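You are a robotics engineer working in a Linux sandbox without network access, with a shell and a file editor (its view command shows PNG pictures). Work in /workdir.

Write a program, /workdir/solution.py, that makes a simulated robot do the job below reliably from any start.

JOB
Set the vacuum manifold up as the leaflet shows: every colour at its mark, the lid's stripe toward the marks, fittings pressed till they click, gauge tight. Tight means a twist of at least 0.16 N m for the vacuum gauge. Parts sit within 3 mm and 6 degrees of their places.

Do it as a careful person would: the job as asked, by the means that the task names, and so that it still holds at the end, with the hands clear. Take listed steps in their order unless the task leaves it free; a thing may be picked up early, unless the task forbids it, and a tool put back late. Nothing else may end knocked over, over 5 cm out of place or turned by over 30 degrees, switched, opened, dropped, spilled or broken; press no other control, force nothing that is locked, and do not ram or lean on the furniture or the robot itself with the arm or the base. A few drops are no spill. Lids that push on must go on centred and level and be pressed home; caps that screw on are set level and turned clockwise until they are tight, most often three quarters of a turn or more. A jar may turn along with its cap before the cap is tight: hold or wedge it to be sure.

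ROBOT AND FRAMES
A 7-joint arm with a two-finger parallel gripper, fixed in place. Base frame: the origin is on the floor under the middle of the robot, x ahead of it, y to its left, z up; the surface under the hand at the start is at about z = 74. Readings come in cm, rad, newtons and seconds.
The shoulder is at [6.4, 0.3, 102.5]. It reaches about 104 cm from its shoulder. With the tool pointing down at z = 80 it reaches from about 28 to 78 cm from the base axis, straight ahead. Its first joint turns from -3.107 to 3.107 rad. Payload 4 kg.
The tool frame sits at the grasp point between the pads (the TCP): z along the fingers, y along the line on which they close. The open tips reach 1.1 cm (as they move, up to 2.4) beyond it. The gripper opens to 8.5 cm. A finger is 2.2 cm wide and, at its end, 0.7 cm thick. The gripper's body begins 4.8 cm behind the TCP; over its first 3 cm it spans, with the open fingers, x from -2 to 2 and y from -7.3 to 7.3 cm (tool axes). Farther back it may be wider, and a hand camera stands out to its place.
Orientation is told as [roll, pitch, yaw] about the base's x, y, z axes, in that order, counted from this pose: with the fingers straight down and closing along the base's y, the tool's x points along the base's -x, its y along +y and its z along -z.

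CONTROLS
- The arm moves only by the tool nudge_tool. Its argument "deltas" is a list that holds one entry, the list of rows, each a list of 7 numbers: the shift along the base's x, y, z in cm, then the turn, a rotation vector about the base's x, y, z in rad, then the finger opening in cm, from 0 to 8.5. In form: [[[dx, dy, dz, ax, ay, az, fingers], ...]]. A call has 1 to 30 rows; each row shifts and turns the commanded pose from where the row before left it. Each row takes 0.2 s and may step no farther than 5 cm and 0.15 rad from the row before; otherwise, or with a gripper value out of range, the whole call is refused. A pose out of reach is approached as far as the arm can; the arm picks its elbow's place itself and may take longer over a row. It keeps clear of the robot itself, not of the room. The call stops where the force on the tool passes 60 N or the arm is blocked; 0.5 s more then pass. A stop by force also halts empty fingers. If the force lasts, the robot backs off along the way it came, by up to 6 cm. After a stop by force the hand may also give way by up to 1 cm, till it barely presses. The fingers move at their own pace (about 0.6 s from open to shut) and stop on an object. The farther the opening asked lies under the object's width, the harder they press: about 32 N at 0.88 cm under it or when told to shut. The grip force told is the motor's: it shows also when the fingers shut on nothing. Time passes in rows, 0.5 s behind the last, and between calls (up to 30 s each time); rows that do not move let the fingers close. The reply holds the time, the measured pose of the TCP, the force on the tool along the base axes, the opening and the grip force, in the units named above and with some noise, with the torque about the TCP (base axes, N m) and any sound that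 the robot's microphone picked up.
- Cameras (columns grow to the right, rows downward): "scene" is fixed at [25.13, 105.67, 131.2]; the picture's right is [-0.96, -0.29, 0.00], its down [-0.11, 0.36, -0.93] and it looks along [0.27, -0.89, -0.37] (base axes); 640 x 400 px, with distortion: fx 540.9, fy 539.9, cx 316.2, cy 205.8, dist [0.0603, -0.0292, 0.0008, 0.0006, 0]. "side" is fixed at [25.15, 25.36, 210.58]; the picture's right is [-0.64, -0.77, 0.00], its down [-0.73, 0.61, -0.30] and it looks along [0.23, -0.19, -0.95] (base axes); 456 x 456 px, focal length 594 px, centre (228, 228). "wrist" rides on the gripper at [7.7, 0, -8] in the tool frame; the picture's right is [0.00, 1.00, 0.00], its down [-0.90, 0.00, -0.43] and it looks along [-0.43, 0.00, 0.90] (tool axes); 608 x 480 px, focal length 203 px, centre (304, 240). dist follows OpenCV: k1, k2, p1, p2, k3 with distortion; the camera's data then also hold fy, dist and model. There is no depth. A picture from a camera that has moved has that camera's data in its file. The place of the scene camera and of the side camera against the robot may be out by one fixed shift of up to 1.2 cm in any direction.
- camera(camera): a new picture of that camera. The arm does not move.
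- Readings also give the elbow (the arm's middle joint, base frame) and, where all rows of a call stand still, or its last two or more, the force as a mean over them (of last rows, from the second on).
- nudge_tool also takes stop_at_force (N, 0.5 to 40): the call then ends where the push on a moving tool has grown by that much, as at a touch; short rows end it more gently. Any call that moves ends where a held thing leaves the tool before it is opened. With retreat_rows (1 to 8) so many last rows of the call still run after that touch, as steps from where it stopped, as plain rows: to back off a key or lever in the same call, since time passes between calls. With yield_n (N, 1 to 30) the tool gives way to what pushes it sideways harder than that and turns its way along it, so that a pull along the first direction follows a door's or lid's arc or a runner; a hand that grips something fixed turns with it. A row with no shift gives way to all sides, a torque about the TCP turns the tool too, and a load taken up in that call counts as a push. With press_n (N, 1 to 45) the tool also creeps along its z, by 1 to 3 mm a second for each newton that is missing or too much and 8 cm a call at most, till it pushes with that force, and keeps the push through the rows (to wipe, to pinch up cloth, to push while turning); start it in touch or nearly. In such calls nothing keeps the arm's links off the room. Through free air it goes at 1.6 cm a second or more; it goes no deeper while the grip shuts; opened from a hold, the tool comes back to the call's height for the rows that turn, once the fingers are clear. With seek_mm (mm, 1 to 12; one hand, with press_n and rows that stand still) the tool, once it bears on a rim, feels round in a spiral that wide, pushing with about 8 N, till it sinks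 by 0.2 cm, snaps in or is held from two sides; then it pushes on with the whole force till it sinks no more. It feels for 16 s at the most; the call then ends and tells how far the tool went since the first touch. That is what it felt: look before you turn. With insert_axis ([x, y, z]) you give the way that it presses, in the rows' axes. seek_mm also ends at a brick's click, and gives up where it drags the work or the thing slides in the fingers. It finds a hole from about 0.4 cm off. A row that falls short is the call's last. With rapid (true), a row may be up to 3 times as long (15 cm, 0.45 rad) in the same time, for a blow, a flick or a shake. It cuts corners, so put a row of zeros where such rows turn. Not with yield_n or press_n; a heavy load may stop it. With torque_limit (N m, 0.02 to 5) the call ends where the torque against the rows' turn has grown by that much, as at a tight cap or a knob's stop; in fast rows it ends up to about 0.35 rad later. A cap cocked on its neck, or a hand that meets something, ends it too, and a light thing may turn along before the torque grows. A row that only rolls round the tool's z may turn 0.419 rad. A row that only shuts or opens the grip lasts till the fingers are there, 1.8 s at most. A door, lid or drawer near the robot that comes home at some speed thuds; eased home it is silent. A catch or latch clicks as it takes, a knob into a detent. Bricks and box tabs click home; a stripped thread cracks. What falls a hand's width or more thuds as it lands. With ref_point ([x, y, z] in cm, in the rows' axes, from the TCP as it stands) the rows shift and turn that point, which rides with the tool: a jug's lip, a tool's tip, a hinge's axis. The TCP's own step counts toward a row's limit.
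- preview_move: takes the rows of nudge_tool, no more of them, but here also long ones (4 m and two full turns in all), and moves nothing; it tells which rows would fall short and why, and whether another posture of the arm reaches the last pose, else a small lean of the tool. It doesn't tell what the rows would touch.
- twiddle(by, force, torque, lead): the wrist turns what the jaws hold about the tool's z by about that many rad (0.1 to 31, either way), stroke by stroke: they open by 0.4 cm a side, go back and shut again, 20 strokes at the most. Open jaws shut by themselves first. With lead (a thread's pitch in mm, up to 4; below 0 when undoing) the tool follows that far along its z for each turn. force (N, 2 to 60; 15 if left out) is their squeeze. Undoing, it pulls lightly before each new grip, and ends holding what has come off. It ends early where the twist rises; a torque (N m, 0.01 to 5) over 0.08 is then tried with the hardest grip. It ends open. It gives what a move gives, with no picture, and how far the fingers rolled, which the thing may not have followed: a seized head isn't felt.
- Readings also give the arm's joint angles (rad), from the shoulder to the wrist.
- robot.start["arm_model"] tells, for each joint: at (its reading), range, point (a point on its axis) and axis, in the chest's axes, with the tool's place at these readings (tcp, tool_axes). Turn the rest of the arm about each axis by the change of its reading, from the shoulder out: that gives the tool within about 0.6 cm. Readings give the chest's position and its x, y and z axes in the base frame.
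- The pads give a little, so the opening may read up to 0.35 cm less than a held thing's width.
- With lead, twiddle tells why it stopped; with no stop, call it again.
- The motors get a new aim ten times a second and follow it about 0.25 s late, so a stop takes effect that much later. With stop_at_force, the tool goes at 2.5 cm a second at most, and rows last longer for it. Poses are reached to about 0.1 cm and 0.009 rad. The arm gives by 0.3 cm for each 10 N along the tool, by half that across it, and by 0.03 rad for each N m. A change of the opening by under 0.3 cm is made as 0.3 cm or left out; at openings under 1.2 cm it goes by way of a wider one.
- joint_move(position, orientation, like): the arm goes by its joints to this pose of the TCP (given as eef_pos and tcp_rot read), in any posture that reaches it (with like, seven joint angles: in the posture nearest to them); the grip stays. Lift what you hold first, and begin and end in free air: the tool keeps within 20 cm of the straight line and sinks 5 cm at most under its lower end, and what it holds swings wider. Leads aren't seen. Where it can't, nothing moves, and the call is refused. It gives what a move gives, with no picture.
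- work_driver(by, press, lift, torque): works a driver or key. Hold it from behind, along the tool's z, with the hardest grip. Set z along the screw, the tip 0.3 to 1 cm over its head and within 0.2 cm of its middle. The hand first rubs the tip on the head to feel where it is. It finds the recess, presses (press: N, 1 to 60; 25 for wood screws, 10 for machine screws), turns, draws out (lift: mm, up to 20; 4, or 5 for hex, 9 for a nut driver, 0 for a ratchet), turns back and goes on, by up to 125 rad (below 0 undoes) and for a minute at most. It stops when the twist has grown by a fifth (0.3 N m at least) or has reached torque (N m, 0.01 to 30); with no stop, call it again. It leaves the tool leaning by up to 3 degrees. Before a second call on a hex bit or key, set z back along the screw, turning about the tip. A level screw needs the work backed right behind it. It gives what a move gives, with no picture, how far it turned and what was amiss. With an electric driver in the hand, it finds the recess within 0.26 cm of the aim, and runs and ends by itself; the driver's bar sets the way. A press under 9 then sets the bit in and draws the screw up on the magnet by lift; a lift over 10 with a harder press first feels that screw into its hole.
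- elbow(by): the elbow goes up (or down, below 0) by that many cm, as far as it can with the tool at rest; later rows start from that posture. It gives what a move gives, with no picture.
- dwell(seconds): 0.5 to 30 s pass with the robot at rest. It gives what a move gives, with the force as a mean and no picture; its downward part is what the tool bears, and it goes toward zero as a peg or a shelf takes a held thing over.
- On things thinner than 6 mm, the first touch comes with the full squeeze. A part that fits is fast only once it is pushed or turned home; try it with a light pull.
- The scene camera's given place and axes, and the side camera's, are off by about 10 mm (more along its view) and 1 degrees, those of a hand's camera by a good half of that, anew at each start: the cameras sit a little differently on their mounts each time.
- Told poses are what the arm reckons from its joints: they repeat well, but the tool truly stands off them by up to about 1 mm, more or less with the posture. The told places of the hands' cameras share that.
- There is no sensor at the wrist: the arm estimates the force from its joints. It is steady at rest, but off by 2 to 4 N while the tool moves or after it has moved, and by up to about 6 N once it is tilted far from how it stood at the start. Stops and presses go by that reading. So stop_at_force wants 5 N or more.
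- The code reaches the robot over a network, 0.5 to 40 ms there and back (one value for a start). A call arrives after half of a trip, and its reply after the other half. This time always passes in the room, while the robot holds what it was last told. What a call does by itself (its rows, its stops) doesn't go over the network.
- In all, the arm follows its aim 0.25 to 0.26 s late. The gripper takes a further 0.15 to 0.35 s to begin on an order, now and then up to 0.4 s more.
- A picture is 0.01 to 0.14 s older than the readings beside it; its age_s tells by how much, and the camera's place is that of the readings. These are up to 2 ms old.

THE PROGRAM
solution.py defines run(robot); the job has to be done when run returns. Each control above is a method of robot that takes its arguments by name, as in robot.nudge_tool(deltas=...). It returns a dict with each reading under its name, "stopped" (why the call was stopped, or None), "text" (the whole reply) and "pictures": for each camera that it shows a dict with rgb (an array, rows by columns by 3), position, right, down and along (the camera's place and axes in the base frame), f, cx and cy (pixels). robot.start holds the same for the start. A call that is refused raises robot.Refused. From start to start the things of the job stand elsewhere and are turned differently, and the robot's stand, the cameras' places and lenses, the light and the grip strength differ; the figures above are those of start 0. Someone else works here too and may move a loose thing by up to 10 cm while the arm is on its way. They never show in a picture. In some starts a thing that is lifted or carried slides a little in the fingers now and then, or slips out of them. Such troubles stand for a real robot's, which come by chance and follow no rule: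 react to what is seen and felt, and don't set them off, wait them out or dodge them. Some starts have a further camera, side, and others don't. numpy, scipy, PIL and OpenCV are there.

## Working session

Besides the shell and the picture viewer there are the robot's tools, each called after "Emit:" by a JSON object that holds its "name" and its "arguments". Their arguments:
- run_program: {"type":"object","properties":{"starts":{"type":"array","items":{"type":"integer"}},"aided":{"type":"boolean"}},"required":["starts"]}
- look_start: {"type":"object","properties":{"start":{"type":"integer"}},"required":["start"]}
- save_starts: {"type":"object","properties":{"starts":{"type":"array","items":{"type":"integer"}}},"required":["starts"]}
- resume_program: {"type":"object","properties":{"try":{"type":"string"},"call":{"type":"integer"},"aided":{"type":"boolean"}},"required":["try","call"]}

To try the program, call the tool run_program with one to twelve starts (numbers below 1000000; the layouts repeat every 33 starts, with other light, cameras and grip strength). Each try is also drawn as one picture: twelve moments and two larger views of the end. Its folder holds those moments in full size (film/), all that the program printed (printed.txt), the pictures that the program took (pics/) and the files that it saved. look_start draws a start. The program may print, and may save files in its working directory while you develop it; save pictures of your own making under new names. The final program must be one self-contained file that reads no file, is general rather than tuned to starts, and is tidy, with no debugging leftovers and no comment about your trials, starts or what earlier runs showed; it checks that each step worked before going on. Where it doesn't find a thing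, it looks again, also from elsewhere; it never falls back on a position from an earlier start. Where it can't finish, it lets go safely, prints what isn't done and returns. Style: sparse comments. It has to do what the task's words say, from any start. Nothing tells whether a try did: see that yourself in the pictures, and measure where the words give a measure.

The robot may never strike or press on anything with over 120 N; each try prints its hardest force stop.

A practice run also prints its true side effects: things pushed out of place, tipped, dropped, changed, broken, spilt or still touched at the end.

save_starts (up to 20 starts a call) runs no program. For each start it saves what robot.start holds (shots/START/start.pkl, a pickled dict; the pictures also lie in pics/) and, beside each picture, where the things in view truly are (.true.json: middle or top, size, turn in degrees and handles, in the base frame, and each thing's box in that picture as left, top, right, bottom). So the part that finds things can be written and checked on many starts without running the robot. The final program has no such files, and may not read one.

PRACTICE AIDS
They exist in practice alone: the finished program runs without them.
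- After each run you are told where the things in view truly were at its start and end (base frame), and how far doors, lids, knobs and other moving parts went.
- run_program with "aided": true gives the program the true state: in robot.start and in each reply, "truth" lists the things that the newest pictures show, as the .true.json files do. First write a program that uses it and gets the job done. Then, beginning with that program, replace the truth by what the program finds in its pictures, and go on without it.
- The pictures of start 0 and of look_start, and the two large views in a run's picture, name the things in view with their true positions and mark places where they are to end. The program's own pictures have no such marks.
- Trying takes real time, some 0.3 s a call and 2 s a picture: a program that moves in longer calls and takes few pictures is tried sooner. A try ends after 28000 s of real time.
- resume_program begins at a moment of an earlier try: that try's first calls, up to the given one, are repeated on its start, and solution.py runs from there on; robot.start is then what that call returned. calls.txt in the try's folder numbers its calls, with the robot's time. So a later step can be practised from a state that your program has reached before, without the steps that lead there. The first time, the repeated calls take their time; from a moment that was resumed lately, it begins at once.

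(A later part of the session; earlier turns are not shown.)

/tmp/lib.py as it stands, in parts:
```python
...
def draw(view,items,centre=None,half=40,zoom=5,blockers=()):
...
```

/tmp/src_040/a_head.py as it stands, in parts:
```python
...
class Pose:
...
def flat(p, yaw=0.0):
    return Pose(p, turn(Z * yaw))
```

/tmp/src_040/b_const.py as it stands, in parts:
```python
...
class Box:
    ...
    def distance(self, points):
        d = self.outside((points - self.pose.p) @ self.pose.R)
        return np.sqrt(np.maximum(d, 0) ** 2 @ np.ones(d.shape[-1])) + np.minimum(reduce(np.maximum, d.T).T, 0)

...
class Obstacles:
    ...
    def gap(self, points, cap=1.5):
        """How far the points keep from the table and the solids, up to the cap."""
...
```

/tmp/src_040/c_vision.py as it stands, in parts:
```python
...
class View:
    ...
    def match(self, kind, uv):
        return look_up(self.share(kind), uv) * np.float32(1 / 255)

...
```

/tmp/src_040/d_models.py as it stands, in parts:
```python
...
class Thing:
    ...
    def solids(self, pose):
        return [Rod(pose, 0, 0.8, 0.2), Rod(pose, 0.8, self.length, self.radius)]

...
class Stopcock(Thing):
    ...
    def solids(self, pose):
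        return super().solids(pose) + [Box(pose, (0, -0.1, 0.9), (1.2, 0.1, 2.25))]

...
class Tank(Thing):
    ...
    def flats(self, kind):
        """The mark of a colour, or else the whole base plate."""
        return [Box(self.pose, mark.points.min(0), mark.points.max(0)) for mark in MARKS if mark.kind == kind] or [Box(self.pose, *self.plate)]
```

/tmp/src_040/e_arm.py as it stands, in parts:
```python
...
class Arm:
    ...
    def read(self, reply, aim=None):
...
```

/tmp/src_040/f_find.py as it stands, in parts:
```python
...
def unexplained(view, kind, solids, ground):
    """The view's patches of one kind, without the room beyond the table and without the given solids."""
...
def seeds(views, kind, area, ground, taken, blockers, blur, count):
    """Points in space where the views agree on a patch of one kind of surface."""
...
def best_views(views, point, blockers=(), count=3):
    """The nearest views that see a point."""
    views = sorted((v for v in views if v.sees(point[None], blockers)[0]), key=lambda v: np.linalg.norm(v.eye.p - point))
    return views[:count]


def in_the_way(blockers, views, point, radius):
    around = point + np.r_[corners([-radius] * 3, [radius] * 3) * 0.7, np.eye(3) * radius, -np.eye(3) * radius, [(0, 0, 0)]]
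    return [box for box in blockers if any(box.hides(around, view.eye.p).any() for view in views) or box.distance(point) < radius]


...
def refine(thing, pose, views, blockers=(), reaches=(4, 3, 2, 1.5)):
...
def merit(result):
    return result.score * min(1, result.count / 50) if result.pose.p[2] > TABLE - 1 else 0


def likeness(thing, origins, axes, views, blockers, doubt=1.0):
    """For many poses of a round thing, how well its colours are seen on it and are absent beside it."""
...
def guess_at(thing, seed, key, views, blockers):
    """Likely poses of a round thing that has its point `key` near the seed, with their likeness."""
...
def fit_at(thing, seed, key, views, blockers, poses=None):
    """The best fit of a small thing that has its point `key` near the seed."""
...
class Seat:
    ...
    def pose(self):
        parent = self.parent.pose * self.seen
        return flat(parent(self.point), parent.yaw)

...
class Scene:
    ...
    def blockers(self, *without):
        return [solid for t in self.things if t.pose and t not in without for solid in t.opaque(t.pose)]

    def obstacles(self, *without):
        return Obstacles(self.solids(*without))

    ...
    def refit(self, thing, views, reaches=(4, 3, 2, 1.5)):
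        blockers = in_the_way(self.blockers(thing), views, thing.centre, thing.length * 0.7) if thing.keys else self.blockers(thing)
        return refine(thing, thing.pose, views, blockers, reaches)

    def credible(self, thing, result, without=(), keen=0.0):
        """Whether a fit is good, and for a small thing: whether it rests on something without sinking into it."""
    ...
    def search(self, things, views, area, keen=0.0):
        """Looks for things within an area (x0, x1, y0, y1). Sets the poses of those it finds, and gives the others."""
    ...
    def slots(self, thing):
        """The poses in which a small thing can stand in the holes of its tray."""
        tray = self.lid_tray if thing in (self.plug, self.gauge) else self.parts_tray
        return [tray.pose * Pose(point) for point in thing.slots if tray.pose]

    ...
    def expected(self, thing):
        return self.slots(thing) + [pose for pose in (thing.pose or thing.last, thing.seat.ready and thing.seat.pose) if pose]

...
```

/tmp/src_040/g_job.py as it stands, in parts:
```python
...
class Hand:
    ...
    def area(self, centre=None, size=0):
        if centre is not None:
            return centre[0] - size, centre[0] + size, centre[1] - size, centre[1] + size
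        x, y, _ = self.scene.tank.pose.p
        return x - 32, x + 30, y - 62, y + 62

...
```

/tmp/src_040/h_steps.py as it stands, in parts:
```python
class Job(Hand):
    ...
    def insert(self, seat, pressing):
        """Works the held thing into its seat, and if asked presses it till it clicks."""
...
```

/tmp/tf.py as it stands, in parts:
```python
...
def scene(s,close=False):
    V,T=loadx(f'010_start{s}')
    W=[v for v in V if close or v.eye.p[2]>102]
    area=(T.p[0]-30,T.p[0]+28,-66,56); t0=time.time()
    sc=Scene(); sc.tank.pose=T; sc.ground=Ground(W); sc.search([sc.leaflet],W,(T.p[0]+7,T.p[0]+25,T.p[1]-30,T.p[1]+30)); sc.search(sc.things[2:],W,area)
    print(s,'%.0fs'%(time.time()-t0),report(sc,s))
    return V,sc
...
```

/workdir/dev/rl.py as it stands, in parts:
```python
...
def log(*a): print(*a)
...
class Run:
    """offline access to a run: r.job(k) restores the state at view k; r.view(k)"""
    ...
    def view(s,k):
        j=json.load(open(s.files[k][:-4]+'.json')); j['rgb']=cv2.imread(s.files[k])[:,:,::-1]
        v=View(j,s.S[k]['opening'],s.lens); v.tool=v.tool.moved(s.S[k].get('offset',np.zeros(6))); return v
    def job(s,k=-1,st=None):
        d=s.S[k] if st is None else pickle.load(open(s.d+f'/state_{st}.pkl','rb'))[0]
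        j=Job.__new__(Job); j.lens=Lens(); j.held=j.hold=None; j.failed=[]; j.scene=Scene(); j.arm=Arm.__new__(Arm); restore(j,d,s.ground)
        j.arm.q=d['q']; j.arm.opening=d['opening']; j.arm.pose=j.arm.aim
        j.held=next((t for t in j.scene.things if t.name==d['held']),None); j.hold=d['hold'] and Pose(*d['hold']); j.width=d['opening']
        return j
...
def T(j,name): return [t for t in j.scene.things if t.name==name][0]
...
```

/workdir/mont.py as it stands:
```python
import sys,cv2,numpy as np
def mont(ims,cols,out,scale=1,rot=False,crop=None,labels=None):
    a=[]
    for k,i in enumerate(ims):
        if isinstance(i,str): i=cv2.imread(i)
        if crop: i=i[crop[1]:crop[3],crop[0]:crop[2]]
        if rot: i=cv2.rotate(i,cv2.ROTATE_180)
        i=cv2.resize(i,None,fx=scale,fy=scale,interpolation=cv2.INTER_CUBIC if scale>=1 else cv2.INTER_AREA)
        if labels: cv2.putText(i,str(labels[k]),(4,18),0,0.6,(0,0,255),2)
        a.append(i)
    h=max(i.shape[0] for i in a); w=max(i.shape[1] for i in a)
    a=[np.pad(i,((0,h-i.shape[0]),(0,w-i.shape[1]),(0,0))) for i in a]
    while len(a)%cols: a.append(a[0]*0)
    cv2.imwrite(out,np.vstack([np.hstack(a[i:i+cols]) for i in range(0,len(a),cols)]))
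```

```bash
cd /workdir; awk '/MARK gauge/,/MARK rack/' runs/040_start69/log.txt | grep -v "  look" | cut -c1-200; echo; awk '/MARK gauge/,/MARK rack/' runs/040_start67/log.txt | grep -v "  look" | cut -c1-200 | head -24; awk '/MARK green column/,/MARK end/' runs/040_start67/log.txt | grep -v "  look\|tap \|hold\|sight\|hover\|push\|pressed" | cut -c1-200
```

```text
  86   286 MARK gauge True real 386
  86   286 rack trouble 0.2
  91   290   refit rack 0.42 830 [0.03 0.06 0.08]
  91   290   refit lid tray 0.60 45 [0.05 0.07 0.  ]
  91   290   at [ 64.53 -47.52  75.16] [0.11 0.   0.99] yaw 136.1 merit 0.42 seat [ 54.27 -12.06  75.35]
  91   290   grip cost 0.57 open 5.60 lean 5 [3.15 0.   2.77] axis [ 0.12  0.   -0.99] tried 1
  95   323   last look 0.46 487 aside 0.07, all 0.43 [ 0.01 -0.02 -0.06]
  98   327   at grip [ 0.01  0.01 -0.04] [ 0.2 -0.4  1.2] None
  99   328   shut 4.52 of 4.50 30.9 [-0.1 -0.4  0.9] None
 102   330   hold firm 0.40 343 [ 0.    0.02 -0.01  0.    0.01  0.   -0.    0.   -0.    0.08] slid 0.48 [-0.14 -0.03 -0.3   0.   -0.03  0.   -0.   -0.    0.    1.25]
 110   348 rack trouble 0.4
 115   353   refit rack 0.37 786 [-0.02  0.09 -0.01]
 115   353   at [49.95 46.06 73.99] [0. 0. 1.] yaw -135.0 merit 0.37 seat [ 54.27 -12.06  75.35]
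 115   353   grip cost 0.00 open 1.75 lean 0 [0.   0.   7.72] axis [ 0.  0. -1.] tried 1
 119   362   last look 0.54 400 aside 0.06, all 0.45 [ 0.03 -0.01 -0.02]
 122   365   at grip [ 0.03 -0.01 -0.  ] [-0.4 -0.7  0.3] None
 123   366   shut 0.00 of 0.65 24.6 [-0.3 -0.6  0.3] None
 123   366   SETBACK the grip is not right
 125   369 rack trouble 1.6
 130   373   refit rack 0.38 828 [0.05 0.   0.02]
 130   373   at [50.04 46.05 74.  ] [0. 0. 1.] yaw -135.0 merit 0.38 seat [ 54.27 -12.06  75.35]
 130   373   grip cost 0.00 open 1.75 lean 0 [0.   0.   7.72] axis [ 0. -0. -1.] tried 1
 134   381   last look 0.59 400 aside 0.09, all 0.45 [-0.06  0.   -0.01]
 137   385   at grip [ 0.03 -0.01  0.04] [ 0.2 -0.5  1.8] None
 138   386   shut 0.00 of 0.65 24.7 [ 0.2 -0.6  1.8] None
 138   386   SETBACK the grip is not right
 140   388 rack trouble 2.8
 145   391   refit rack 0.35 827 [-0.01  0.06  0.01]
 145   391   at [49.97 46.11 74.  ] [0. 0. 1.] yaw -135.2 merit 0.35 seat [ 54.27 -12.06  75.35]
 145   391   grip cost 0.19 open 1.75 lean 0 [0.   0.   8.67] axis [ 0.  0. -1.] tried 1
 149   400   last look 0.56 389 aside 0.09, all 0.44 [ 0.05 -0.06 -0.02]
 152   403   at grip [0.02 0.03 0.07] [-0.5  0.2  0.4] None
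 153   405   shut 0.00 of 0.65 25.1 [-0.5  0.2  0.4] None
 153   405   SETBACK the grip is not right
 155   407 rack trouble 4.0
 160   411   refit rack 0.32 833 [0.14 0.12 0.02]
 160   411   searched ['rack'] missing []
 164   416   refit rack 0.63 833 [-0.1  -0.12  0.17]
 164   416   at [52.33 48.34 74.  ] [-0. -0.  1.] yaw 44.8 merit 0.63 seat [ 54.27 -12.06  75.35]
 164   416   grip cost 0.00 open 1.75 lean 0 [0.   0.   7.72] axis [ 0.  0. -1.] tried 1
 168   424   last look 0.80 401 aside 0.08, all 0.68 [-0.02  0.05 -0.03]
 171   428   at grip [-0.    0.03  0.  ] [-1.  -1.   0.9] None
 172   429   shut 0.60 of 0.65 29.6 [-0.8 -0.8  0.6] None
 175   431   hold firm 0.74 374 [ 0.05 -0.04  0.    0.01  0.    0.01 -0.   -0.   -0.   -0.15] slid 0.74 [ 0.06 -0.03 -0.01  0.01 -0.    0.01 -0.   -0.   -0.   -0.16]
 177   436   hold firm 0.82 371 [-0.05 -0.01 -0.01 -0.01 -0.   -0.    0.   -0.    0.    0.49] slid 0.82 [-0.03 -0.02 -0.04 -0.01 -0.01 -0.    0.   -0.    0.    0.46]
 177   436   sight tank 0.68 95 [ 0.   -0.02 -0.01 -0.  ]
 177   436   hover error [-0.37 -0.24 -1.21  0.01 -0.   -0.  ]
 179   438   hold firm 0.82 371 [ 0.   -0.   -0.01 -0.   -0.   -0.    0.   -0.   -0.    0.48] slid 0.82 [ 0.02 -0.   -0.03 -0.   -0.01 -0.    0.   -0.    0.    0.46]
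 179   438   sight tank 0.64 96 [ 0.04  0.01 -0.   -0.07]
 179   438   hover error [ 0.13  0.03  0.09 -0.   -0.   -0.01]
 181   439   over [0.02 0.07 9.32] tilt [-0.3  0.2] F [-0.2 -0.6 -1.5]
 182   442   lowered [0.04 0.02 7.29] tilt [-0.3  0.2] F [-0.5 -1.7 -0.7] False
 184   448   down [0.05 0.06 0.04] tilt [-0.2  0.1] F [-0.2 -0.2  0.7] True
 188   452 rack trouble 4.2
 193   456   refit rack 0.49 864 [-0.09 -0.04 -0.1 ]
 193   456   at [ 54.26 -12.13  75.29] [ 0.01 -0.    1.  ] yaw -84.5 merit 0.49 seat [ 54.31 -12.05  75.35]
 193   456 MARK rack True real 687

  82   275 MARK gauge True real 402
  82   275 rack trouble 0.2
  87   280   refit rack 0.35 852 [-0.02  0.03 -0.1 ]
  87   280   refit lid tray 0.65 369 [-0.01  0.16 -0.  ]
  87   280   at [ 78.37 -43.93  74.94] [0.09 0.01 1.  ] yaw -32.1 merit 0.35 seat [68.9  -7.13 75.35]
  87   280   grip cost 0.94 open 5.60 lean 24 [-3.72  0.    2.91] axis [-0.47  0.   -0.88] tried 1
  91   295   last look 0.35 382 aside 0.09, all 0.33 [-0.01 -0.02 -0.01]
  94   298   at grip [-0.02  0.02  0.01] [-0.8  0.8  0.1] None
  95   300   shut 4.56 of 4.50 32.5 [0.1 1.  0.5] None
  98   302   hold firm 0.27 341 [ 0.02 -0.07  0.   -0.   -0.   -0.01  0.   -0.   -0.   -0.87] slid 0.30 [ 0.02 -0.05  0.03 -0.01 -0.   -0.02  0.   -0.    0.   -0.86]
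 105   317 rack trouble 0.4
 110   323   refit rack 0.49 792 [-0.09  0.07  0.21]
 110   323   at [53.9  -3.86 74.36] [-0.01 -0.05  1.  ] yaw 59.7 merit 0.49 seat [68.9  -7.13 75.35]
 110   323   grip cost 0.00 open 1.75 lean 3 [0.   0.   7.72] axis [ 0.  0. -1.] tried 1
 114   331   last look 0.57 384 aside 0.09, all 0.50 [-0.04 -0.04 -0.05]
 117   334   at grip [-0.04  0.03 -0.04] [-0.8  1.2 -0.2] None
 118   335   shut 0.00 of 0.65 24.3 [-1.2  1.3 -0.4] None
 118   335   SETBACK the grip is not right
 120   338 rack trouble 1.6
 131   355   refit rack 0.08 764 [ 0.   -0.11  0.27]
 131   355   searched ['rack'] missing []
 135   358   refit rack 0.75 827 [ 0.04 -0.04 -0.01]
 135   358   at [54.87 -8.37 73.98] [-0.  0.  1.] yaw 59.7 merit 0.75 seat [68.9  -7.13 75.35]
 135   358   grip cost 0.00 open 1.75 lean 0 [0.   0.   7.72] axis [ 0.  0. -1.] tried 1
1042  1756 MARK green column True real 1959
1042  1756 blue column trouble 0.2
1047  1764   refit blue column 0.63 377 [-0.02  0.05  0.02]
1047  1764   at [58.31 41.23 74.7 ] [-0.97 -0.26  0.04] yaw -73.8 merit 0.63 seat [ 68.65 -12.07  87.86]
1047  1764   grip cost 0.79 open 2.60 lean 43 [0.95 1.62 4.98] axis [ 0.71  0.   -0.71] tried 2
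1052  1776   last look 0.80 144 aside 0.05, all 0.70 [-0.01 -0.01  0.  ]
1055  1779   at grip [-0.02 -0.01  0.  ] [-0.7  0.9  0.1] None
1056  1781   shut 1.44 of 1.50 32.9 [-0.9  0.9 -0.3] None
1063  1791   over [-0.02  0.02  3.45] tilt [ 0.  -0.2] F [-1.2  0.5  1. ]
1064  1793   lowered [-0.03  0.    1.45] tilt [ 0.1 -0.1] F [ 0.  -2.3  0.7] False
1066  1796   down [-0.04 -0.01  0.71] tilt [-0.4 -0.2] F [ 0.  -0.7  1.4] True
1070  1800 blue column trouble 0.4
1079  1815   refit parts tray 0.59 1119 [ 0.02  0.04 -0.01]
1079  1815   refit blue column 0.14 346 [-0.08 -0.07 -0.28]
1079  1815   searched ['blue column'] missing ['blue column']
1095  1832   tank 0.52 [-0.15  0.02 -0.  ]
1113  1856   tank 0.57 [-0.14  0.   -0.  ]
1129  1878   tank 0.51 [-0.13 -0.05  0.  ]
1147  1905   tank 0.56 [-0.15 -0.02 -0.  ]
1163  1930   tank 0.60 [-0.14  0.08 -0.  ]
1181  1954   tank 0.64 [-0.13  0.05 -0.  ]
1181  1954   SETBACK not found
1183  1964 purple column trouble 0.2
1187  1970   refit parts tray 0.56 916 [-0.13  0.07 -0.  ]
1187  1970   refit purple column 0.54 432 [ 0.08  0.15 -0.58]
1187  1970   searched ['blue column'] missing ['blue column']
1187  1970   at [67.48 36.13 75.15] [ 0.08 -1.    0.04] yaw 4.7 merit 0.54 seat [ 68.48 -15.37  87.86]
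1187  1970   grip cost 2.00 open 2.60 lean 3 [-0.12  1.66  2.27] axis [-1.    0.    0.02] tried 1
1191  1989   last look 0.56 112 aside 0.50, all 0.58 [-0.16 -0.15  0.58]
1194  1993   at grip [-0.01 -0.02 -0.01] [-1.4  0.2  0.6] None
1195  1994   shut 1.44 of 1.50 33.0 [-1.4  0.2  0.6] None
1205  2008 purple column trouble 0.4
1210  2013   refit purple column 0.67 332 [ 0.1   0.   -0.03]
1210  2013   searched ['blue column'] missing ['blue column']
1210  2013   at [50.28 42.31 74.7 ] [ 0.86 -0.51  0.04] yaw 59.4 merit 0.67 seat [ 68.48 -15.37  87.86]
1210  2013   grip cost 0.93 open 2.60 lean 35 [-0.15  1.98  4.83] axis [ 0.8  0.  -0.6] tried 1
1215  2024   last look 0.71 139 aside 0.06, all 0.70 [0.03 0.   0.  ]
1218  2028   at grip [-0.03  0.04 -0.06] [-1.3 -0.5  2.1] None
1219  2029   shut 1.44 of 1.50 33.1 [-1.3 -0.7  1.5] None
1226  2037   over [0.04 0.02 3.49] tilt [ 0.2 -0.2] F [-2.   0.8  0.9]
1227  2040   lowered [ 0.02 -0.01  1.38] tilt [ 0.2 -0.1] F [-1.5  1.1  2.2] False
1229  2042   down [ 0.01 -0.02  0.59] tilt [-0.1 -0. ] F [-2.3  1.5  2.4] True
1233  2046 purple column trouble 0.6
1238  2053   refit parts tray 0.66 1275 [ 0.11  0.05 -0.01]
1238  2053   refit purple column 0.70 268 [-0.07  0.11 -0.61]
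1238  2053   searched ['blue column'] missing ['blue column']
1238  2053   at [63.75 20.35 75.38] [-0.02  0.08  1.  ] yaw 74.4 merit 0.70 seat [ 68.48 -15.37  87.86]
1238  2053   grip cost 0.00 open 3.00 lean 5 [0.   0.   7.84] axis [ 0.  0. -1.] tried 1
1242  2062   last look 0.67 86 aside 0.05, all 0.65 [-0.01 -0.02  0.04]
1245  2065   at grip [0.02 0.01 0.02] [-0.9  0.9  2. ] None
1246  2066   shut 1.84 of 1.90 33.2 [-1.1  0.9  2. ] None
1256  2082   over [0.06 0.04 1.14] tilt [0.2 0. ] F [0.2 0.4 1.3]
1259  2089   HEARD snap
1260  2091   eased [-0.07  0.   -0.02] tilt [-0.5  0. ] F [1.1 0.  4.4]
1264  2095 MARK purple column True real 2314
1264  2095 blue column trouble 2.6
1281  2113   tank 0.60 [-0.04 -0.02 -0.  ]
1299  2136   tank 0.61 [-0.12 -0.02 -0.  ]
1315  2158   tank 0.58 [-0.15  0.02  0.  ]
1333  2184   tank 0.63 [-0.14  0.01  0.  ]
1349  2208   tank 0.53 [-0.13 -0.02 -0.  ]
1367  2233   tank 0.57 [-0.13 -0.02  0.  ]
1383  2256   tank 0.53 [-0.13  0.01 -0.  ]
1401  2281   tank 0.59 [-0.14 -0.01  0.  ]
1401  2281   SETBACK not found
1403  2290 blue column trouble 4.8
1419  2307   tank 0.52 [-0.15  0.02  0.  ]
1437  2330   tank 0.58 [-0.17  0.03  0.  ]
1447  2344   refit parts tray 0.63 1047 [ 0.05  0.01 -0.  ]
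1447  2344   refit blue column 0.60 313 [-0.05 -0.    0.04]
1447  2344   at [63.92 12.06 75.38] [-0.08  0.03  1.  ] yaw -0.4 merit 0.60 seat [ 68.65 -12.07  87.86]
1447  2344   grip cost 0.00 open 3.00 lean 5 [0.   0.   7.84] axis [ 0.  0. -1.] tried 1
1451  2351   last look 0.56 88 aside 0.04, all 0.51 [0.02 0.01 0.01]
1454  2354   at grip [-0.02 -0.07 -0.03] [-2.8  0.4  1.1] None
1455  2355   shut 1.88 of 1.90 32.4 [-2.4  0.4  1.2] None
1464  2365   over [0.01 0.   1.26] tilt [-0.   0.1] F [-0.3  1.3  1.3]
1473  2382   HEARD snap
1474  2384   eased [-0.07 -0.01  0.01] tilt [-0.5  0.1] F [0.8 0.6 4.6]
1478  2389 MARK blue column True real 2623
1482  2398 MARK end real 2628
```

```bash
cd /workdir; grep -n "^107[0-9] .*look\|^144[0-9] .*look" runs/040_start67/log.txt; cd dev; n=$(grep "^107[0-9] .*  look" ../runs/040_start67/log.txt | awk '{print $4}' | tr '\n' ' '); m=$(grep "^144[0-9] .*  look" ../runs/040_start67/log.txt | awk '{print $4}'| tr '\n' ' '); echo $n $m; python3 rl.py 040_start67 2 2 150 "blue column" $n $m
```

```text
820:1077  1814   look 198
821:1079  1815   look 199
1050:1441  2339   look 352
1051:1443  2341   look 353
1052:1445  2343   look 354
1053:1447  2344   look 355
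198 199 352 353 354 355Traceback (most recent call last):
  File "/workdir/dev/rl.py", line 32, in <module>
    mont([r.draw(int(k.split(':')[0]),c,(h,int(h*.8)),z,int(k.split(':')[1]) if ':' in k else None) for k in sys.argv[6:]],int(sys.argv[2]),'/workdir/v/a.png')
          ~~~~~~^^^^^^^^^^^^^^^^^^^^^^^^^^^^^^^^^^^^^^^^^^^^^^^^^^^^^^^^^^^^^^^^^^^^^^^^^^^^^^^^^^^
  File "/workdir/dev/rl.py", line 25, in draw
    if isinstance(centre,str): t=[t for t in j.scene.things if t.name==centre][0]; centre=v.tool(j.hold(t.pivot)) if t is j.held else t.centre
                                                                                                                                      ^^^^^^^^
  File "/workdir/src/d_models.py", line 188, in centre
    return self.pose(self.pivot)
           ~~~~~~~~~^^^^^^^^^^^^
TypeError: 'NoneType' object is not callable
```

View /workdir/v/a.png

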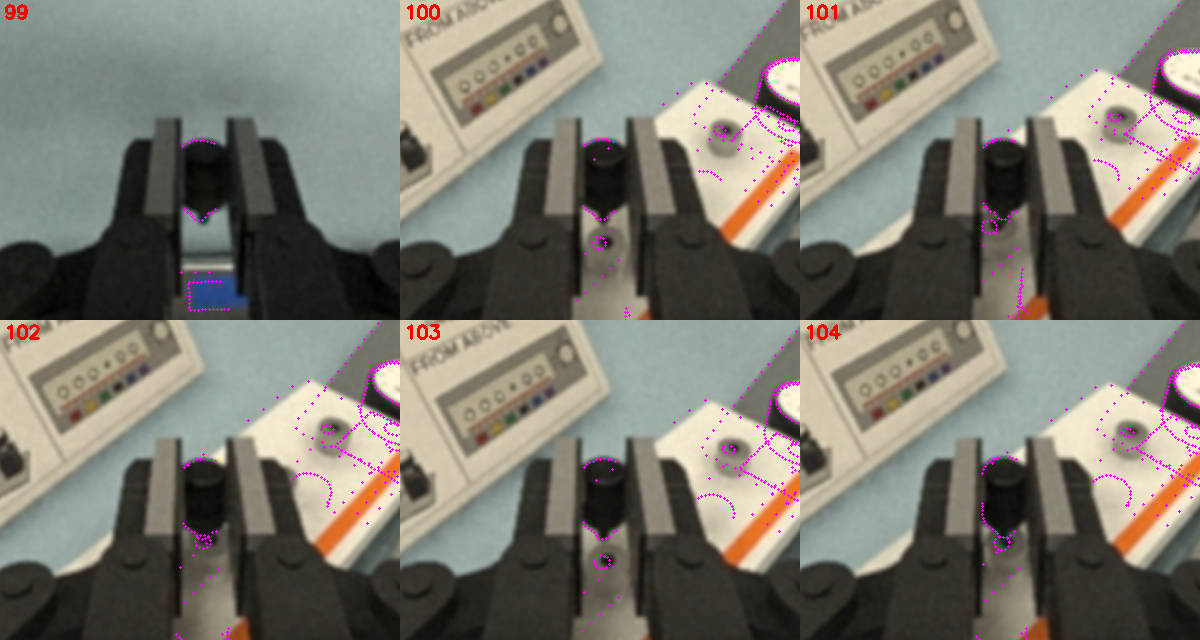

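```bash
cd /workdir/dev; python3 rl.py 040_start67 2 2 150 "blue column" 198 199 354 355; python3 - <<'E'
from rl import *
r=Run('040_start67'); j=r.job(199); t=T(j,'blue column'); vs=[r.view(198),r.view(199)]
print(t.pose.p,t.pose.R[:,2]); j2=r.job(356); t2=T(j2,'blue column'); print(t2.pose.p,t2.pose.R[:,2])
for start in (t.pose,t2.pose,j.scene.slots(t)[0],j.scene.slots(t)[-1]):
    bl=in_the_way(j.scene.blockers(t),vs,t.centre,t.length*.7)
    for re in ((8,5,3,2,1.5),(16,12,8,5,3,2,1.5)):
        f=refine(t,start,vs,bl,re); print(start.p,f.pose.p,f.pose.R[:,2],'%.2f %.2f %.2f'%(f.edges,f.like,f.score),f.count)
E
```

```text
[63.67 12.23 76.06] [-0.01 -0.    1.  ]
[63.92 12.06 75.38] [-0.08  0.03  1.  ]
[63.67 12.23 76.06] [63.86 12.23 75.99] [-0.07 -0.01  1.  ] 0.17 0.57 0.00 359
[63.67 12.23 76.06] [63.96 12.42 75.8 ] [-0.09 -0.06  0.99] 0.27 0.62 0.14 346
[63.92 12.06 75.38] [63.94 12.34 75.21] [-0.07 -0.01  1.  ] 0.46 0.79 0.50 312
[63.92 12.06 75.38] [63.91 12.27 75.2 ] [-0.07 -0.    1.  ] 0.47 0.78 0.49 311
[63.68 12.2  75.35] [63.88 12.25 75.31] [-0.06  0.02  1.  ] 0.57 0.83 0.61 317
[63.68 12.2  75.35] [63.91 12.28 75.2 ] [-0.07 -0.    1.  ] 0.47 0.78 0.49 311
[63.79 29.   75.35] [63.81 28.97 75.35] [ 0. -0.  1.] 0.02 0.49 0.00 213
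[63.79 29.   75.35] [64.89 29.44 75.43] [-0.14 -0.16  0.98] 0.04 0.49 0.00 210
```

View /workdir/v/a.png

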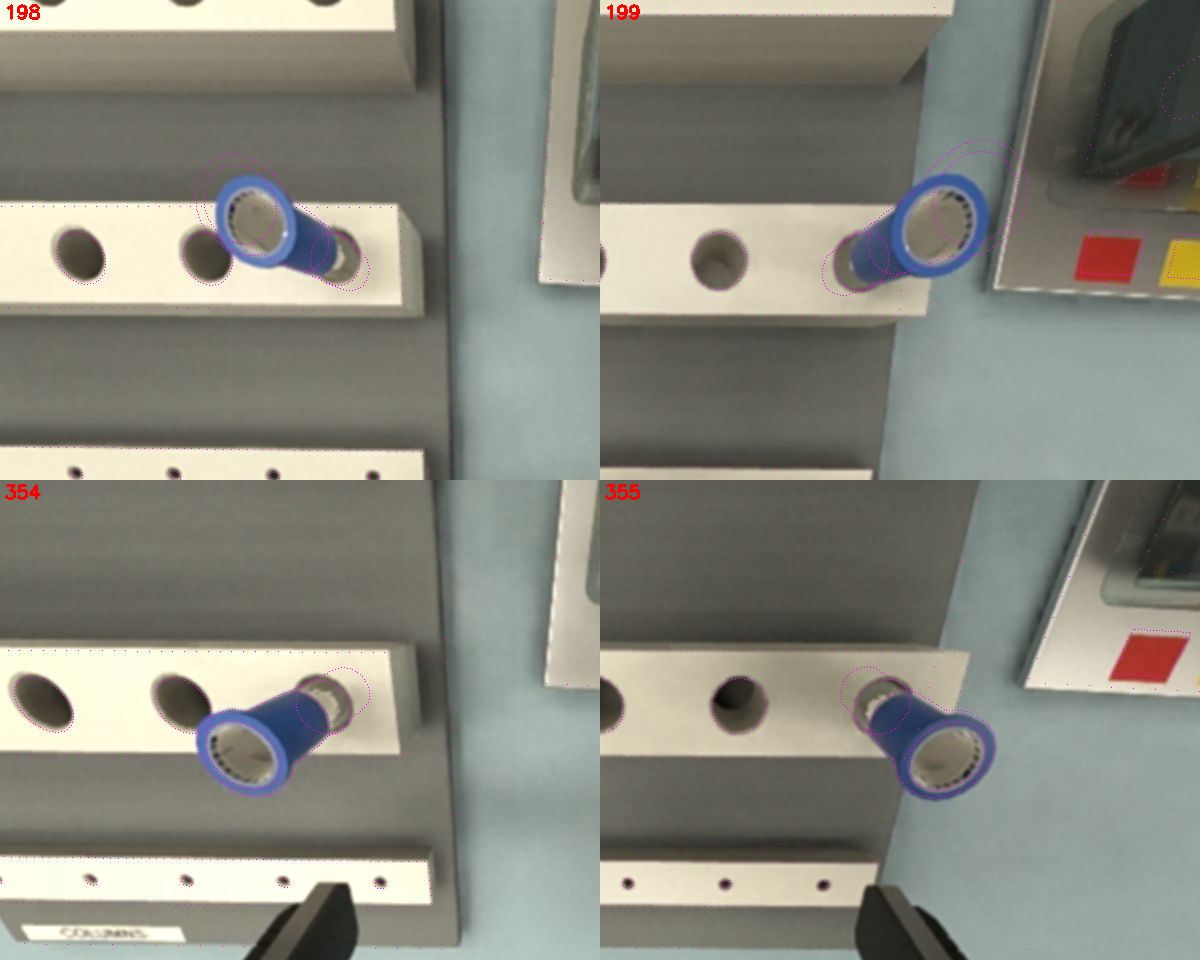

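```bash
cd /workdir/dev; python3 - <<'E'
from rl import *
import lib
lib.VERBOSE=1
r=Run('040_start67'); j=r.job(199); t=T(j,'blue column'); vs=[r.view(198),r.view(199)]
s=j.scene
print([(x.name,x.pose and x.pose.p.round(1)) for x in s.things])
bl=s.blockers(t)
for pose in s.expected(t):
    print(pose.p, likeness(t,pose.p[None],pose.R[None,:,2],best_views(vs,pose(t.pivot),bl),bl,0.05), len(best_views(vs,pose(t.pivot),bl)), len(best_views(vs,pose(t.pivot)+0.4*Z,bl)))
f=fit_at(t,s.slots(t)[0](t.pivot),t.pivot,vs,bl,[s.slots(t)[0]]); print(f.pose.p,merit(f),s.credible(t,f,[t]))
o=s.obstacles(t); axis=f.pose(np.outer(np.linspace(0,1,11),Z)*t.length); print(o.gap(axis[6:10]),o.gap(axis,4), [ (type(x).__name__,x.pose.p,x.distance(axis[6:10]).min()) for x in o.solids if x.distance(axis[6:10]).min()<1.5])
print(s.search([t],vs,j.area(t.centre,12)))
E
```

```text
[('tank', array([68.9, -7.1, 74. ])), ('leaflet', array([81.9, -6.6, 74. ])), ('parts tray', array([55.7, 20.7, 73.9])), ('lid', array([68.9, -7.1, 83.6])), ('rack', array([69. , -7.2, 75.4])), ('lid tray', array([ 64.2, -41.2,  74. ])), ('gauge', array([ 68.2, -23.1,  80. ])), ('red tube', array([69.4,  1.1, 75.6])), ('yellow tube', array([69.3, -2.2, 75.5])), ('green tube', array([69.1, -5.6, 75.5])), ('blue tube', array([ 68.7, -12.1,  75.6])), ('purple tube', array([ 68.6, -15.5,  75.5])), ('red column', array([69.3,  1.1, 87.8])), ('yellow column', array([69.2, -2.2, 87.8])), ('green column', array([69. , -5.5, 87.8])), ('blue column', array([63.7, 12.2, 76.1])), ('purple column', array([67.5, 35.9, 75.8])), ('red stopcock', array([69.3,  1.1, 85.4])), ('yellow stopcock', array([69.2, -2.2, 85.4])), ('green stopcock', array([69. , -5.5, 85.4])), ('blue stopcock', array([ 68.6, -12.1,  85.4])), ('purple stopcock',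 array([ 68.5, -15.4,  85.4])), ('plug', array([68.8, -8.8, 85.4]))]
[63.68 12.2  75.35] [0.6] 2 2
[63.71 16.4  75.35] [0.41] 2 2
[63.74 20.6  75.35] [0.45] 2 2
[63.76 24.8  75.35] [0.44] 1 1
[63.79 29.   75.35] [0.47] 1 1
[63.67 12.23 76.06] [0.48] 2 2
[ 68.65 -12.07  87.86] [0.] 0 0
[63.96 12.12 75.39] 0.5187303524593366 True
1.1772355705351658 -1.3668893786909655 [('Box', array([63.74, 20.6 , 76.17]), np.float64(1.1772355705351658))]
FITS blue [[([63, 12, 80], '0.37 0.77 0.42')]]
[]
```

```bash
cd /workdir/dev; awk '$1>=1079 && $1<=1131' ../runs/040_start67/log.txt | awk '{printf "%s:%s%s ", $1,$3,$4}'; echo; python3 - <<'E'
from rl import *
import lib
r=Run('040_start67'); j=r.job(200); t=T(j,'blue column'); t.last=T(r.job(199),'blue column').pose
s=j.scene
true=flat((63.9,12.2,75.35))
for sel,area,keen in (([200,201,202],j.area(t.last(t.pivot),14),0.1),(range(200,208),j.area(),0.07),(range(200,217),j.area(),0.14)):
    vs=[r.view(k) for k in sel]; t.pose=None
    bl=s.blockers(t); pose=s.slots(t)[0]
    bv=best_views(vs,pose(t.pivot),bl)
    print([vs.index(v)+200 for v in bv], likeness(t,pose.p[None],pose.R[None,:,2],bv,bl,0.05))
    f=fit_at(t,pose(t.pivot),t.pivot,vs,bl,[pose]); print(f.pose.p,f.pose.R[:,2],f.edges,f.like,merit(f),s.credible(t,f,[t]))
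    print(s.search([t],vs,area,keen), t.pose and t.pose.p)
E
python3 - <<'E'
import sys; sys.path.insert(0,'/workdir/dev')
from rl import *
r=Run('040_start67')
mont([r.draw(k,np.array([63.9,12.2,80]),(75,60),2,199) for k in (200,201,202,208,209,210,211,212)],4,'/workdir/v/a.png')
E
```

```text
1079:look199 1079:refitparts 1079:refitblue 1079:searched['blue 1081:look200 1083:look201 1085:look202 1087:look203 1089:look204 1091:look205 1093:look206 1095:look207 1095:tank0.52 1097:look208 1099:look209 1101:look210 1103:look211 1105:look212 1107:look213 1109:look214 1111:look215 1113:look216 1113:tank0.57 1115:look217 1117:look218 1119:look219 1121:look220 1123:look221 1125:look222 1127:look223 1129:look224 1129:tank0.51 1131:look225 
[202, 200, 201] [0.57]
[63.95 12.22 75.34] [-0.07  0.02  1.  ] 0.5970489007323354 0.7402455233235669 0.4891200131225953 True
[<lib.Column object at 0x7f82344c7a80>] None
[202, 200, 201] [0.57]
[63.95 12.22 75.34] [-0.07  0.02  1.  ] 0.5970489007323354 0.7402455233235669 0.4891200131225953 True
[<lib.Column object at 0x7f82344c7a80>] None
[211, 210, 216] [0.51]
[64.09 12.13 75.33] [-0.09  0.03  1.  ] 0.556194716766198 0.7359647620442438 0.464828331799975 True
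[<lib.Column object at 0x7f82344c7a80>] None
```

View /workdir/v/a.png

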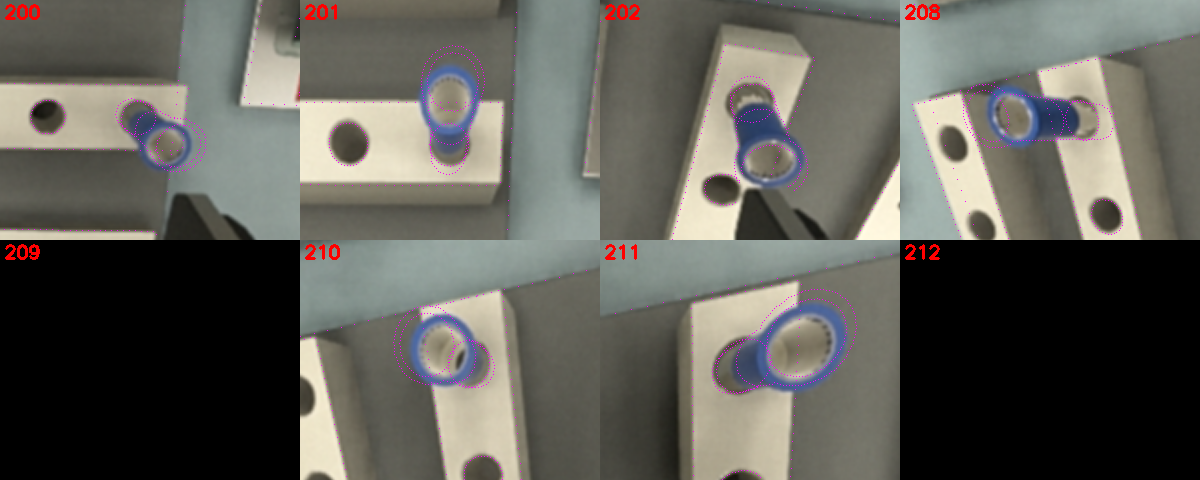

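```bash
cd /workdir/dev; python3 - <<'E'
from rl import *
import lib
r=Run('040_start67'); j=r.job(200); t=T(j,'blue column'); t.last=T(r.job(199),'blue column').pose
s=j.scene
for sel,area,keen in (([200,201,202],j.area(t.last(t.pivot),14),0.1),(range(200,208),j.area(),0.07),(range(200,217),j.area(),0.14)):
    vs=[r.view(k) for k in sel]; t.pose=None; kind='blue'; missing=[t]
    taken, blockers = s.solids(*missing), s.blockers(*missing)
    alike = s.tank.flats(kind) + [x for u in s.things if u.pose and u not in missing and (u.colour == kind or u is s.leaflet) for x in u.solids(u.pose)]
    rest = [unexplained(view, kind, alike, s.ground) for view in vs]
    spots = seeds(rest, kind, area, s.ground, taken, blockers, 0.5 * t.radius, 3)
    print(np.array(spots))
    for sp in spots:
        v=best_views(vs, sp + 0.4 * Z, blockers, 4); bl=in_the_way(blockers, v, sp, t.length * 0.7)
        g=guess_at(t,sp,t.keys[0][1],v,bl); print('  ',[(round(a,2),p(t.pivot).round(1),p.R[:,2].round(2)) for a,p in g])
        f=fit_at(t,sp,t.keys[0][1],vs,blockers); print('    ',f.pose.p,f.pose.R[:,2],'%.2f %.2f %.2f'%(f.edges,f.like,merit(f)))
E
```

```text
[[63.59 12.17 79.55]
 [64.04 11.27 82.25]
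 [64.04 13.07 82.25]]
   [(np.float64(0.73), array([63.4, 13.3, 79.9]), array([-0.09, -0.94, -0.32])), (np.float64(0.71), array([64. , 13.6, 80.1]), array([-0.37, -0.82, -0.44])), (np.float64(0.71), array([63.7, 12.8, 79.3]), array([-0.36, -0.9 ,  0.26]))]
     [63.82 17.29 81.47] [-0.12 -0.9  -0.42] 0.13 0.73 0.22
   [(np.float64(0.69), array([64.8, 10.8, 81.8]), array([-0.35,  0.86, -0.37])), (np.float64(0.68), array([64.5, 13. , 82.3]), array([-0.25, -0.97, -0.  ])), (np.float64(0.68), array([64.7, 12.1, 82.7]), array([-0.15, -0.81, -0.56]))]
     [65.31 15.8  85.29] [-0.07 -0.8  -0.59] 0.16 0.66 0.17
   [(np.float64(0.72), array([64.4, 14.3, 82.1]), array([ 0.24, -0.97,  0.05])), (np.float64(0.72), array([63.8, 13.8, 81.9]), array([-0.04, -0.99, -0.11])), (np.float64(0.7), array([63. , 13.8, 82.4]), array([ 0.87, -0.27, -0.4 ]))]
     [63.93 18.48 81.79] [-0.01 -1.   -0.01] 0.17 0.70 0.21
[[63.9  12.47 80.  ]
 [63.9  11.27 82.4 ]
 [65.1  -6.73 79.4 ]]
   [(np.float64(0.69), array([64.4, 14. , 80. ]), array([-0.14, -0.98, -0.13])), (np.float64(0.69), array([63.9, 13.5, 80. ]), array([-0.37, -0.74, -0.56])), (np.float64(0.68), array([63.4, 13.2, 79.6]), array([ 0.46, -0.82, -0.33]))]
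     [61.5  16.86 81.31] [ 0.36 -0.81 -0.46] 0.15 0.68 0.18
   [(np.float64(0.68), array([64.7, 10.6, 81.9]), array([-0.48,  0.85, -0.22])), (np.float64(0.67), array([63.7, 13. , 82.1]), array([-0.04, -1.  ,  0.01])), (np.float64(0.67), array([64.7, 12.5, 82.8]), array([-0.24, -0.88, -0.42]))]
     [65.31 16.49 84.96] [-0.07 -0.87 -0.49] 0.17 0.67 0.18
   [(np.float64(0.64), array([64.1, -6.9, 79.3]), array([ 0.83,  0.15, -0.54])), (np.float64(0.64), array([64. , -6.4, 79.1]), array([0.94, 0.09, 0.34])), (np.float64(0.64), array([63.8, -5.7, 79.5]), array([ 0.85, -0.5 , -0.15]))]
     [60.37 -7.37 81.63] [ 0.84  0.07 -0.54] 0.11 0.66 0.14
[[63.9  12.47 80.  ]
 [62.7  11.87 81.8 ]
 [65.1  -6.73 79.4 ]]
   [(np.float64(0.7), array([64.3, 14. , 80.1]), array([-0.16, -0.89, -0.43])), (np.float64(0.69), array([64. , 11. , 80.4]), array([-0.31,  0.84, -0.44])), (np.float64(0.69), array([64.1, 13.9, 80.5]), array([ 0.12, -0.96, -0.24]))]
     [63.34 18.44 81.33] [ 0.14 -0.97 -0.22] 0.11 0.71 0.18
   [(np.float64(0.69), array([62.4, 12. , 82.6]), array([ 0.83, -0.05, -0.55])), (np.float64(0.68), array([62. , 12.9, 82.4]), array([ 0.89, -0.41, -0.2 ])), (np.float64(0.68), array([62.2, 12.1, 81.4]), array([ 0.98,  0.02, -0.21]))]
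     [58.94 12.4  85.52] [ 0.74 -0.06 -0.67] 0.11 0.65 0.13
   [(np.float64(0.67), array([64.5, -6.2, 78.2]), array([ 0.41, -0.78,  0.47])), (np.float64(0.66), array([64.5, -5.1, 79.3]), array([ 0.15, -0.98,  0.13])), (np.float64(0.66), array([64.5, -6.8, 77.9]), array([ 0.28, -0.43,  0.86]))]
     [63.86 -0.57 79.6 ] [ 0.13 -0.99 -0.04] 0.09 0.68 0.15
```

```bash
cd /workdir/dev; cat > rk.py <<'E'
from rl import *
import re,time
for run in sys.argv[1:]:
    r=Run(run); L=open(r.d+'/log.txt').read().split('\n')
    last=None
    for k,l in enumerate(L):
        m=re.search(r'  look (\d+)',l)
        if m: last=int(m.group(1))
        if re.search('refit (rack|lid) \d',l) and re.search('(rack|lid) trouble',''.join(L[k-5:k])):
            j=r.job(last); name=re.search('refit (rack|lid)',l).group(1); t=T(j,name); vs=[r.view(last-1),r.view(last)]
            if not t.pose: continue
            t0=time.time(); f=j.scene.refit(t,vs,(8,5,3,2,1.5))
            o=[refine(t,f.pose*Pose((3.3*q,0,0)),vs,j.scene.blockers(t),(5,3,2,1.5)) for q in (-2,-1,1,2)]
            print(run,last,name,f.pose.p,'%.2f'%f.score,['%.2f'%merit(x) for x in o],'%.1fs'%(time.time()-t0), '<<<' if max(map(merit,o))>f.score else '')
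E
for r in 040_start69 040_start67 040_start103 040_start76; do python3 rk.py $r 2>&1 | grep -v Warn & done; wait; for r in 040_start72 040_start74 040_start77 036_start89; do python3 rk.py $r 2>&1 | grep -v Warn & done; wait
```

```text
  if re.search('refit (rack|lid) \d',l) and re.search('(rack|lid) trouble',''.join(L[k-5:k])):
040_start103 29 rack [ 68.56 -31.39  75.02] 0.61 ['0.33', '0.42', '0.44', '0.39'] 0.9s 
040_start103 34 rack [59.76  2.12 75.29] 0.48 ['0.26', '0.30', '0.27', '0.28'] 0.8s 
040_start103 84 lid [59.54  1.94 83.61] 0.64 ['0.40', '0.48', '0.53', '0.44'] 0.4s 
  if re.search('refit (rack|lid) \d',l) and re.search('(rack|lid) trouble',''.join(L[k-5:k])):
040_start76 26 rack [ 66.41 -26.49  74.66] 0.65 ['0.37', '0.45', '0.41', '0.34'] 0.5s 
040_start76 31 rack [55.12  2.84 75.25] 0.52 ['0.24', '0.32', '0.31', '0.31'] 0.9s 
040_start76 69 lid [ 48.21 -31.18  75.04] 0.81 ['0.52', '0.63', '0.60', '0.47'] 0.9s 
040_start76 75 lid [55.1   2.88 83.42] 0.66 ['0.44', '0.52', '0.55', '0.45'] 0.4s 
  if re.search('refit (rack|lid) \d',l) and re.search('(rack|lid) trouble',''.join(L[k-5:k])):
040_start67 26 rack [ 78.37 -43.93  74.94] 0.35 ['0.29', '0.30', '0.61', '0.36'] 0.2s <<<
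040_start67 30 rack [53.9  -3.86 74.36] 0.49 ['0.36', '0.39', '0.72', '0.55'] 0.8s <<<
040_start67 33 rack [54.   -4.   74.59] 0.08 ['0.06', '0.07', '0.08', '0.09'] 0.2s <<<
040_start67 40 rack [68.99 -7.18 75.35] 0.51 ['0.26', '0.31', '0.32', '0.31'] 0.6s 
040_start67 77 lid [ 64.11 -41.17  75.1 ] 0.82 ['0.52', '0.63', '0.62', '0.50'] 0.6s 
040_start67 83 lid [68.94 -6.98 83.5 ] 0.71 ['0.46', '0.56', '0.59', '0.49'] 0.6s 
  if re.search('refit (rack|lid) \d',l) and re.search('(rack|lid) trouble',''.join(L[k-5:k])):
040_start69 26 rack [ 64.53 -47.52  75.16] 0.42 ['0.43', '0.67', '0.33', '0.34'] 0.6s <<<
040_start69 30 rack [49.95 46.06 73.99] 0.37 ['0.37', '0.56', '0.30', '0.31'] 0.6s <<<
040_start69 33 rack [50.04 46.05 74.  ] 0.38 ['0.42', '0.64', '0.32', '0.33'] 0.9s <<<
040_start69 36 rack [49.97 46.11 74.  ] 0.35 ['0.35', '0.51', '0.32', '0.30'] 0.7s <<<
040_start69 39 rack [50.16 46.17 74.  ] 0.32 ['0.35', '0.46', '0.24', '0.25'] 0.4s <<<
040_start69 47 rack [ 54.26 -12.13  75.29] 0.49 ['0.27', '0.32', '0.33', '0.31'] 0.3s 
040_start69 87 lid [ 51.49 -47.14  75.03] 0.89 ['0.57', '0.70', '0.69', '0.56'] 0.3s 
040_start69 94 lid [ 54.21 -12.    83.37] 0.74 ['0.54', '0.61', '0.63', '0.54'] 0.3s 
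  if re.search('refit (rack|lid) \d',l) and re.search('(rack|lid) trouble',''.join(L[k-5:k])):
040_start74 25 rack [ 65.61 -41.07  75.06] 0.66 ['0.34', '0.43', '0.46', '0.38'] 0.7s 
040_start74 30 rack [60.98 -7.7  75.42] 0.56 ['0.30', '0.34', '0.36', '0.31'] 0.7s 
040_start74 67 lid [ 52.7  -43.12  75.06] 0.88 ['0.56', '0.66', '0.69', '0.57'] 0.8s 
040_start74 73 lid [60.89 -7.61 83.46] 0.76 ['0.55', '0.61', '0.63', '0.54'] 0.7s 
  if re.search('refit (rack|lid) \d',l) and re.search('(rack|lid) trouble',''.join(L[k-5:k])):
040_start77 25 rack [ 74.51 -39.77  75.05] 0.61 ['0.33', '0.41', '0.40', '0.33'] 0.8s 
040_start77 30 rack [72.18 -0.6  75.39] 0.55 ['0.40', '0.42', '0.40', '0.32'] 0.7s 
040_start77 69 lid [ 63.96 -34.77  75.01] 0.77 ['0.54', '0.60', '0.59', '0.48'] 0.8s 
040_start77 75 lid [72.08 -0.68 83.57] 0.78 ['0.51', '0.62', '0.61', '0.49'] 0.8s 
  if re.search('refit (rack|lid) \d',l) and re.search('(rack|lid) trouble',''.join(L[k-5:k])):
040_start72 26 rack [ 72.39 -38.4   75.04] 0.67 ['0.35', '0.45', '0.50', '0.41'] 0.8s 
040_start72 31 rack [67.64 -5.92 75.28] 0.55 ['0.31', '0.31', '0.37', '0.25'] 0.9s 
040_start72 70 lid [ 61.88 -38.49  75.01] 0.73 ['0.46', '0.57', '0.57', '0.45'] 0.7s 
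040_start72 76 lid [67.53 -5.99 83.54] 0.64 ['0.39', '0.49', '0.52', '0.43'] 0.7s 
  if re.search('refit (rack|lid) \d',l) and re.search('(rack|lid) trouble',''.join(L[k-5:k])):
036_start89 35 rack [ 80.66 -41.1   74.74] 0.45 ['0.20', '0.24', '0.27', '0.22'] 0.4s 
036_start89 39 rack [ 58.01 -11.93  73.75] 0.71 ['0.40', '0.51', '0.56', '0.48'] 0.8s 
036_start89 46 rack [70.81 -6.34 75.18] 0.62 ['0.31', '0.36', '0.33', '0.34'] 0.9s 
036_start89 86 lid [ 65.34 -41.04  74.86] 0.80 ['0.53', '0.63', '0.65', '0.53'] 0.7s 
036_start89 100 lid [70.8  -6.22 83.42] 0.75 ['0.48', '0.58', '0.61', '0.52'] 0.4s 
```

```bash
cd /workdir/dev; python3 - <<'E'
import glob,re,numpy as np
Z=[];seqs=[]
for f in sorted(glob.glob('/workdir/runs/0[34]*_start*/log.txt')):
    if int(f.split('/')[3][:3])<34: continue
    cur=None;name=None
    for l in open(f):
        m=re.match(r'\s*\d+\s+\d+ (\w[\w ]*) trouble',l)
        if m: name=m.group(1)
        if ' over [' in l: cur=[]; seqs.append((f.split('/')[3],name,cur))
        m=re.search(r' tap \[(.*?)\]',l)
        if m: cur.append([float(x) for x in m.group(1).split()])
z=np.array([t[2] for _,_,s in seqs for t in s])
print(np.histogram(z,np.arange(-0.5,1.1,0.05)))
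import collections
for kind in ('stopcock','plug','column'):
    n=[len(s) for _,nm,s in seqs if s and kind in nm]; print(kind,len(n),sorted(collections.Counter(n).items()))
for r,nm,s in seqs:
    if any(0.27<t[2]<0.6 for t in s) and len(s)<22: print(r,nm,s)
E
```

```text
(array([  0,   0,   0,   0,   1,   4,   2,   3,   7,  36,  20,  54, 102,
        63,  30,  10,  15,   9,   1,   0,  20,  32,   6,  34, 150, 129,
       113,  75,  28,   8,   7]), array([-5.00000000e-01, -4.50000000e-01, -4.00000000e-01, -3.50000000e-01,
       -3.00000000e-01, -2.50000000e-01, -2.00000000e-01, -1.50000000e-01,
       -1.00000000e-01, -5.00000000e-02, -1.11022302e-16,  5.00000000e-02,
        1.00000000e-01,  1.50000000e-01,  2.00000000e-01,  2.50000000e-01,
        3.00000000e-01,  3.50000000e-01,  4.00000000e-01,  4.50000000e-01,
        5.00000000e-01,  5.50000000e-01,  6.00000000e-01,  6.50000000e-01,
        7.00000000e-01,  7.50000000e-01,  8.00000000e-01,  8.50000000e-01,
        9.00000000e-01,  9.50000000e-01,  1.00000000e+00,  1.05000000e+00]))Traceback (most recent call last):
  File "<stdin>", line 16, in <module>
TypeError: argument of type 'NoneType' is not iterable
```

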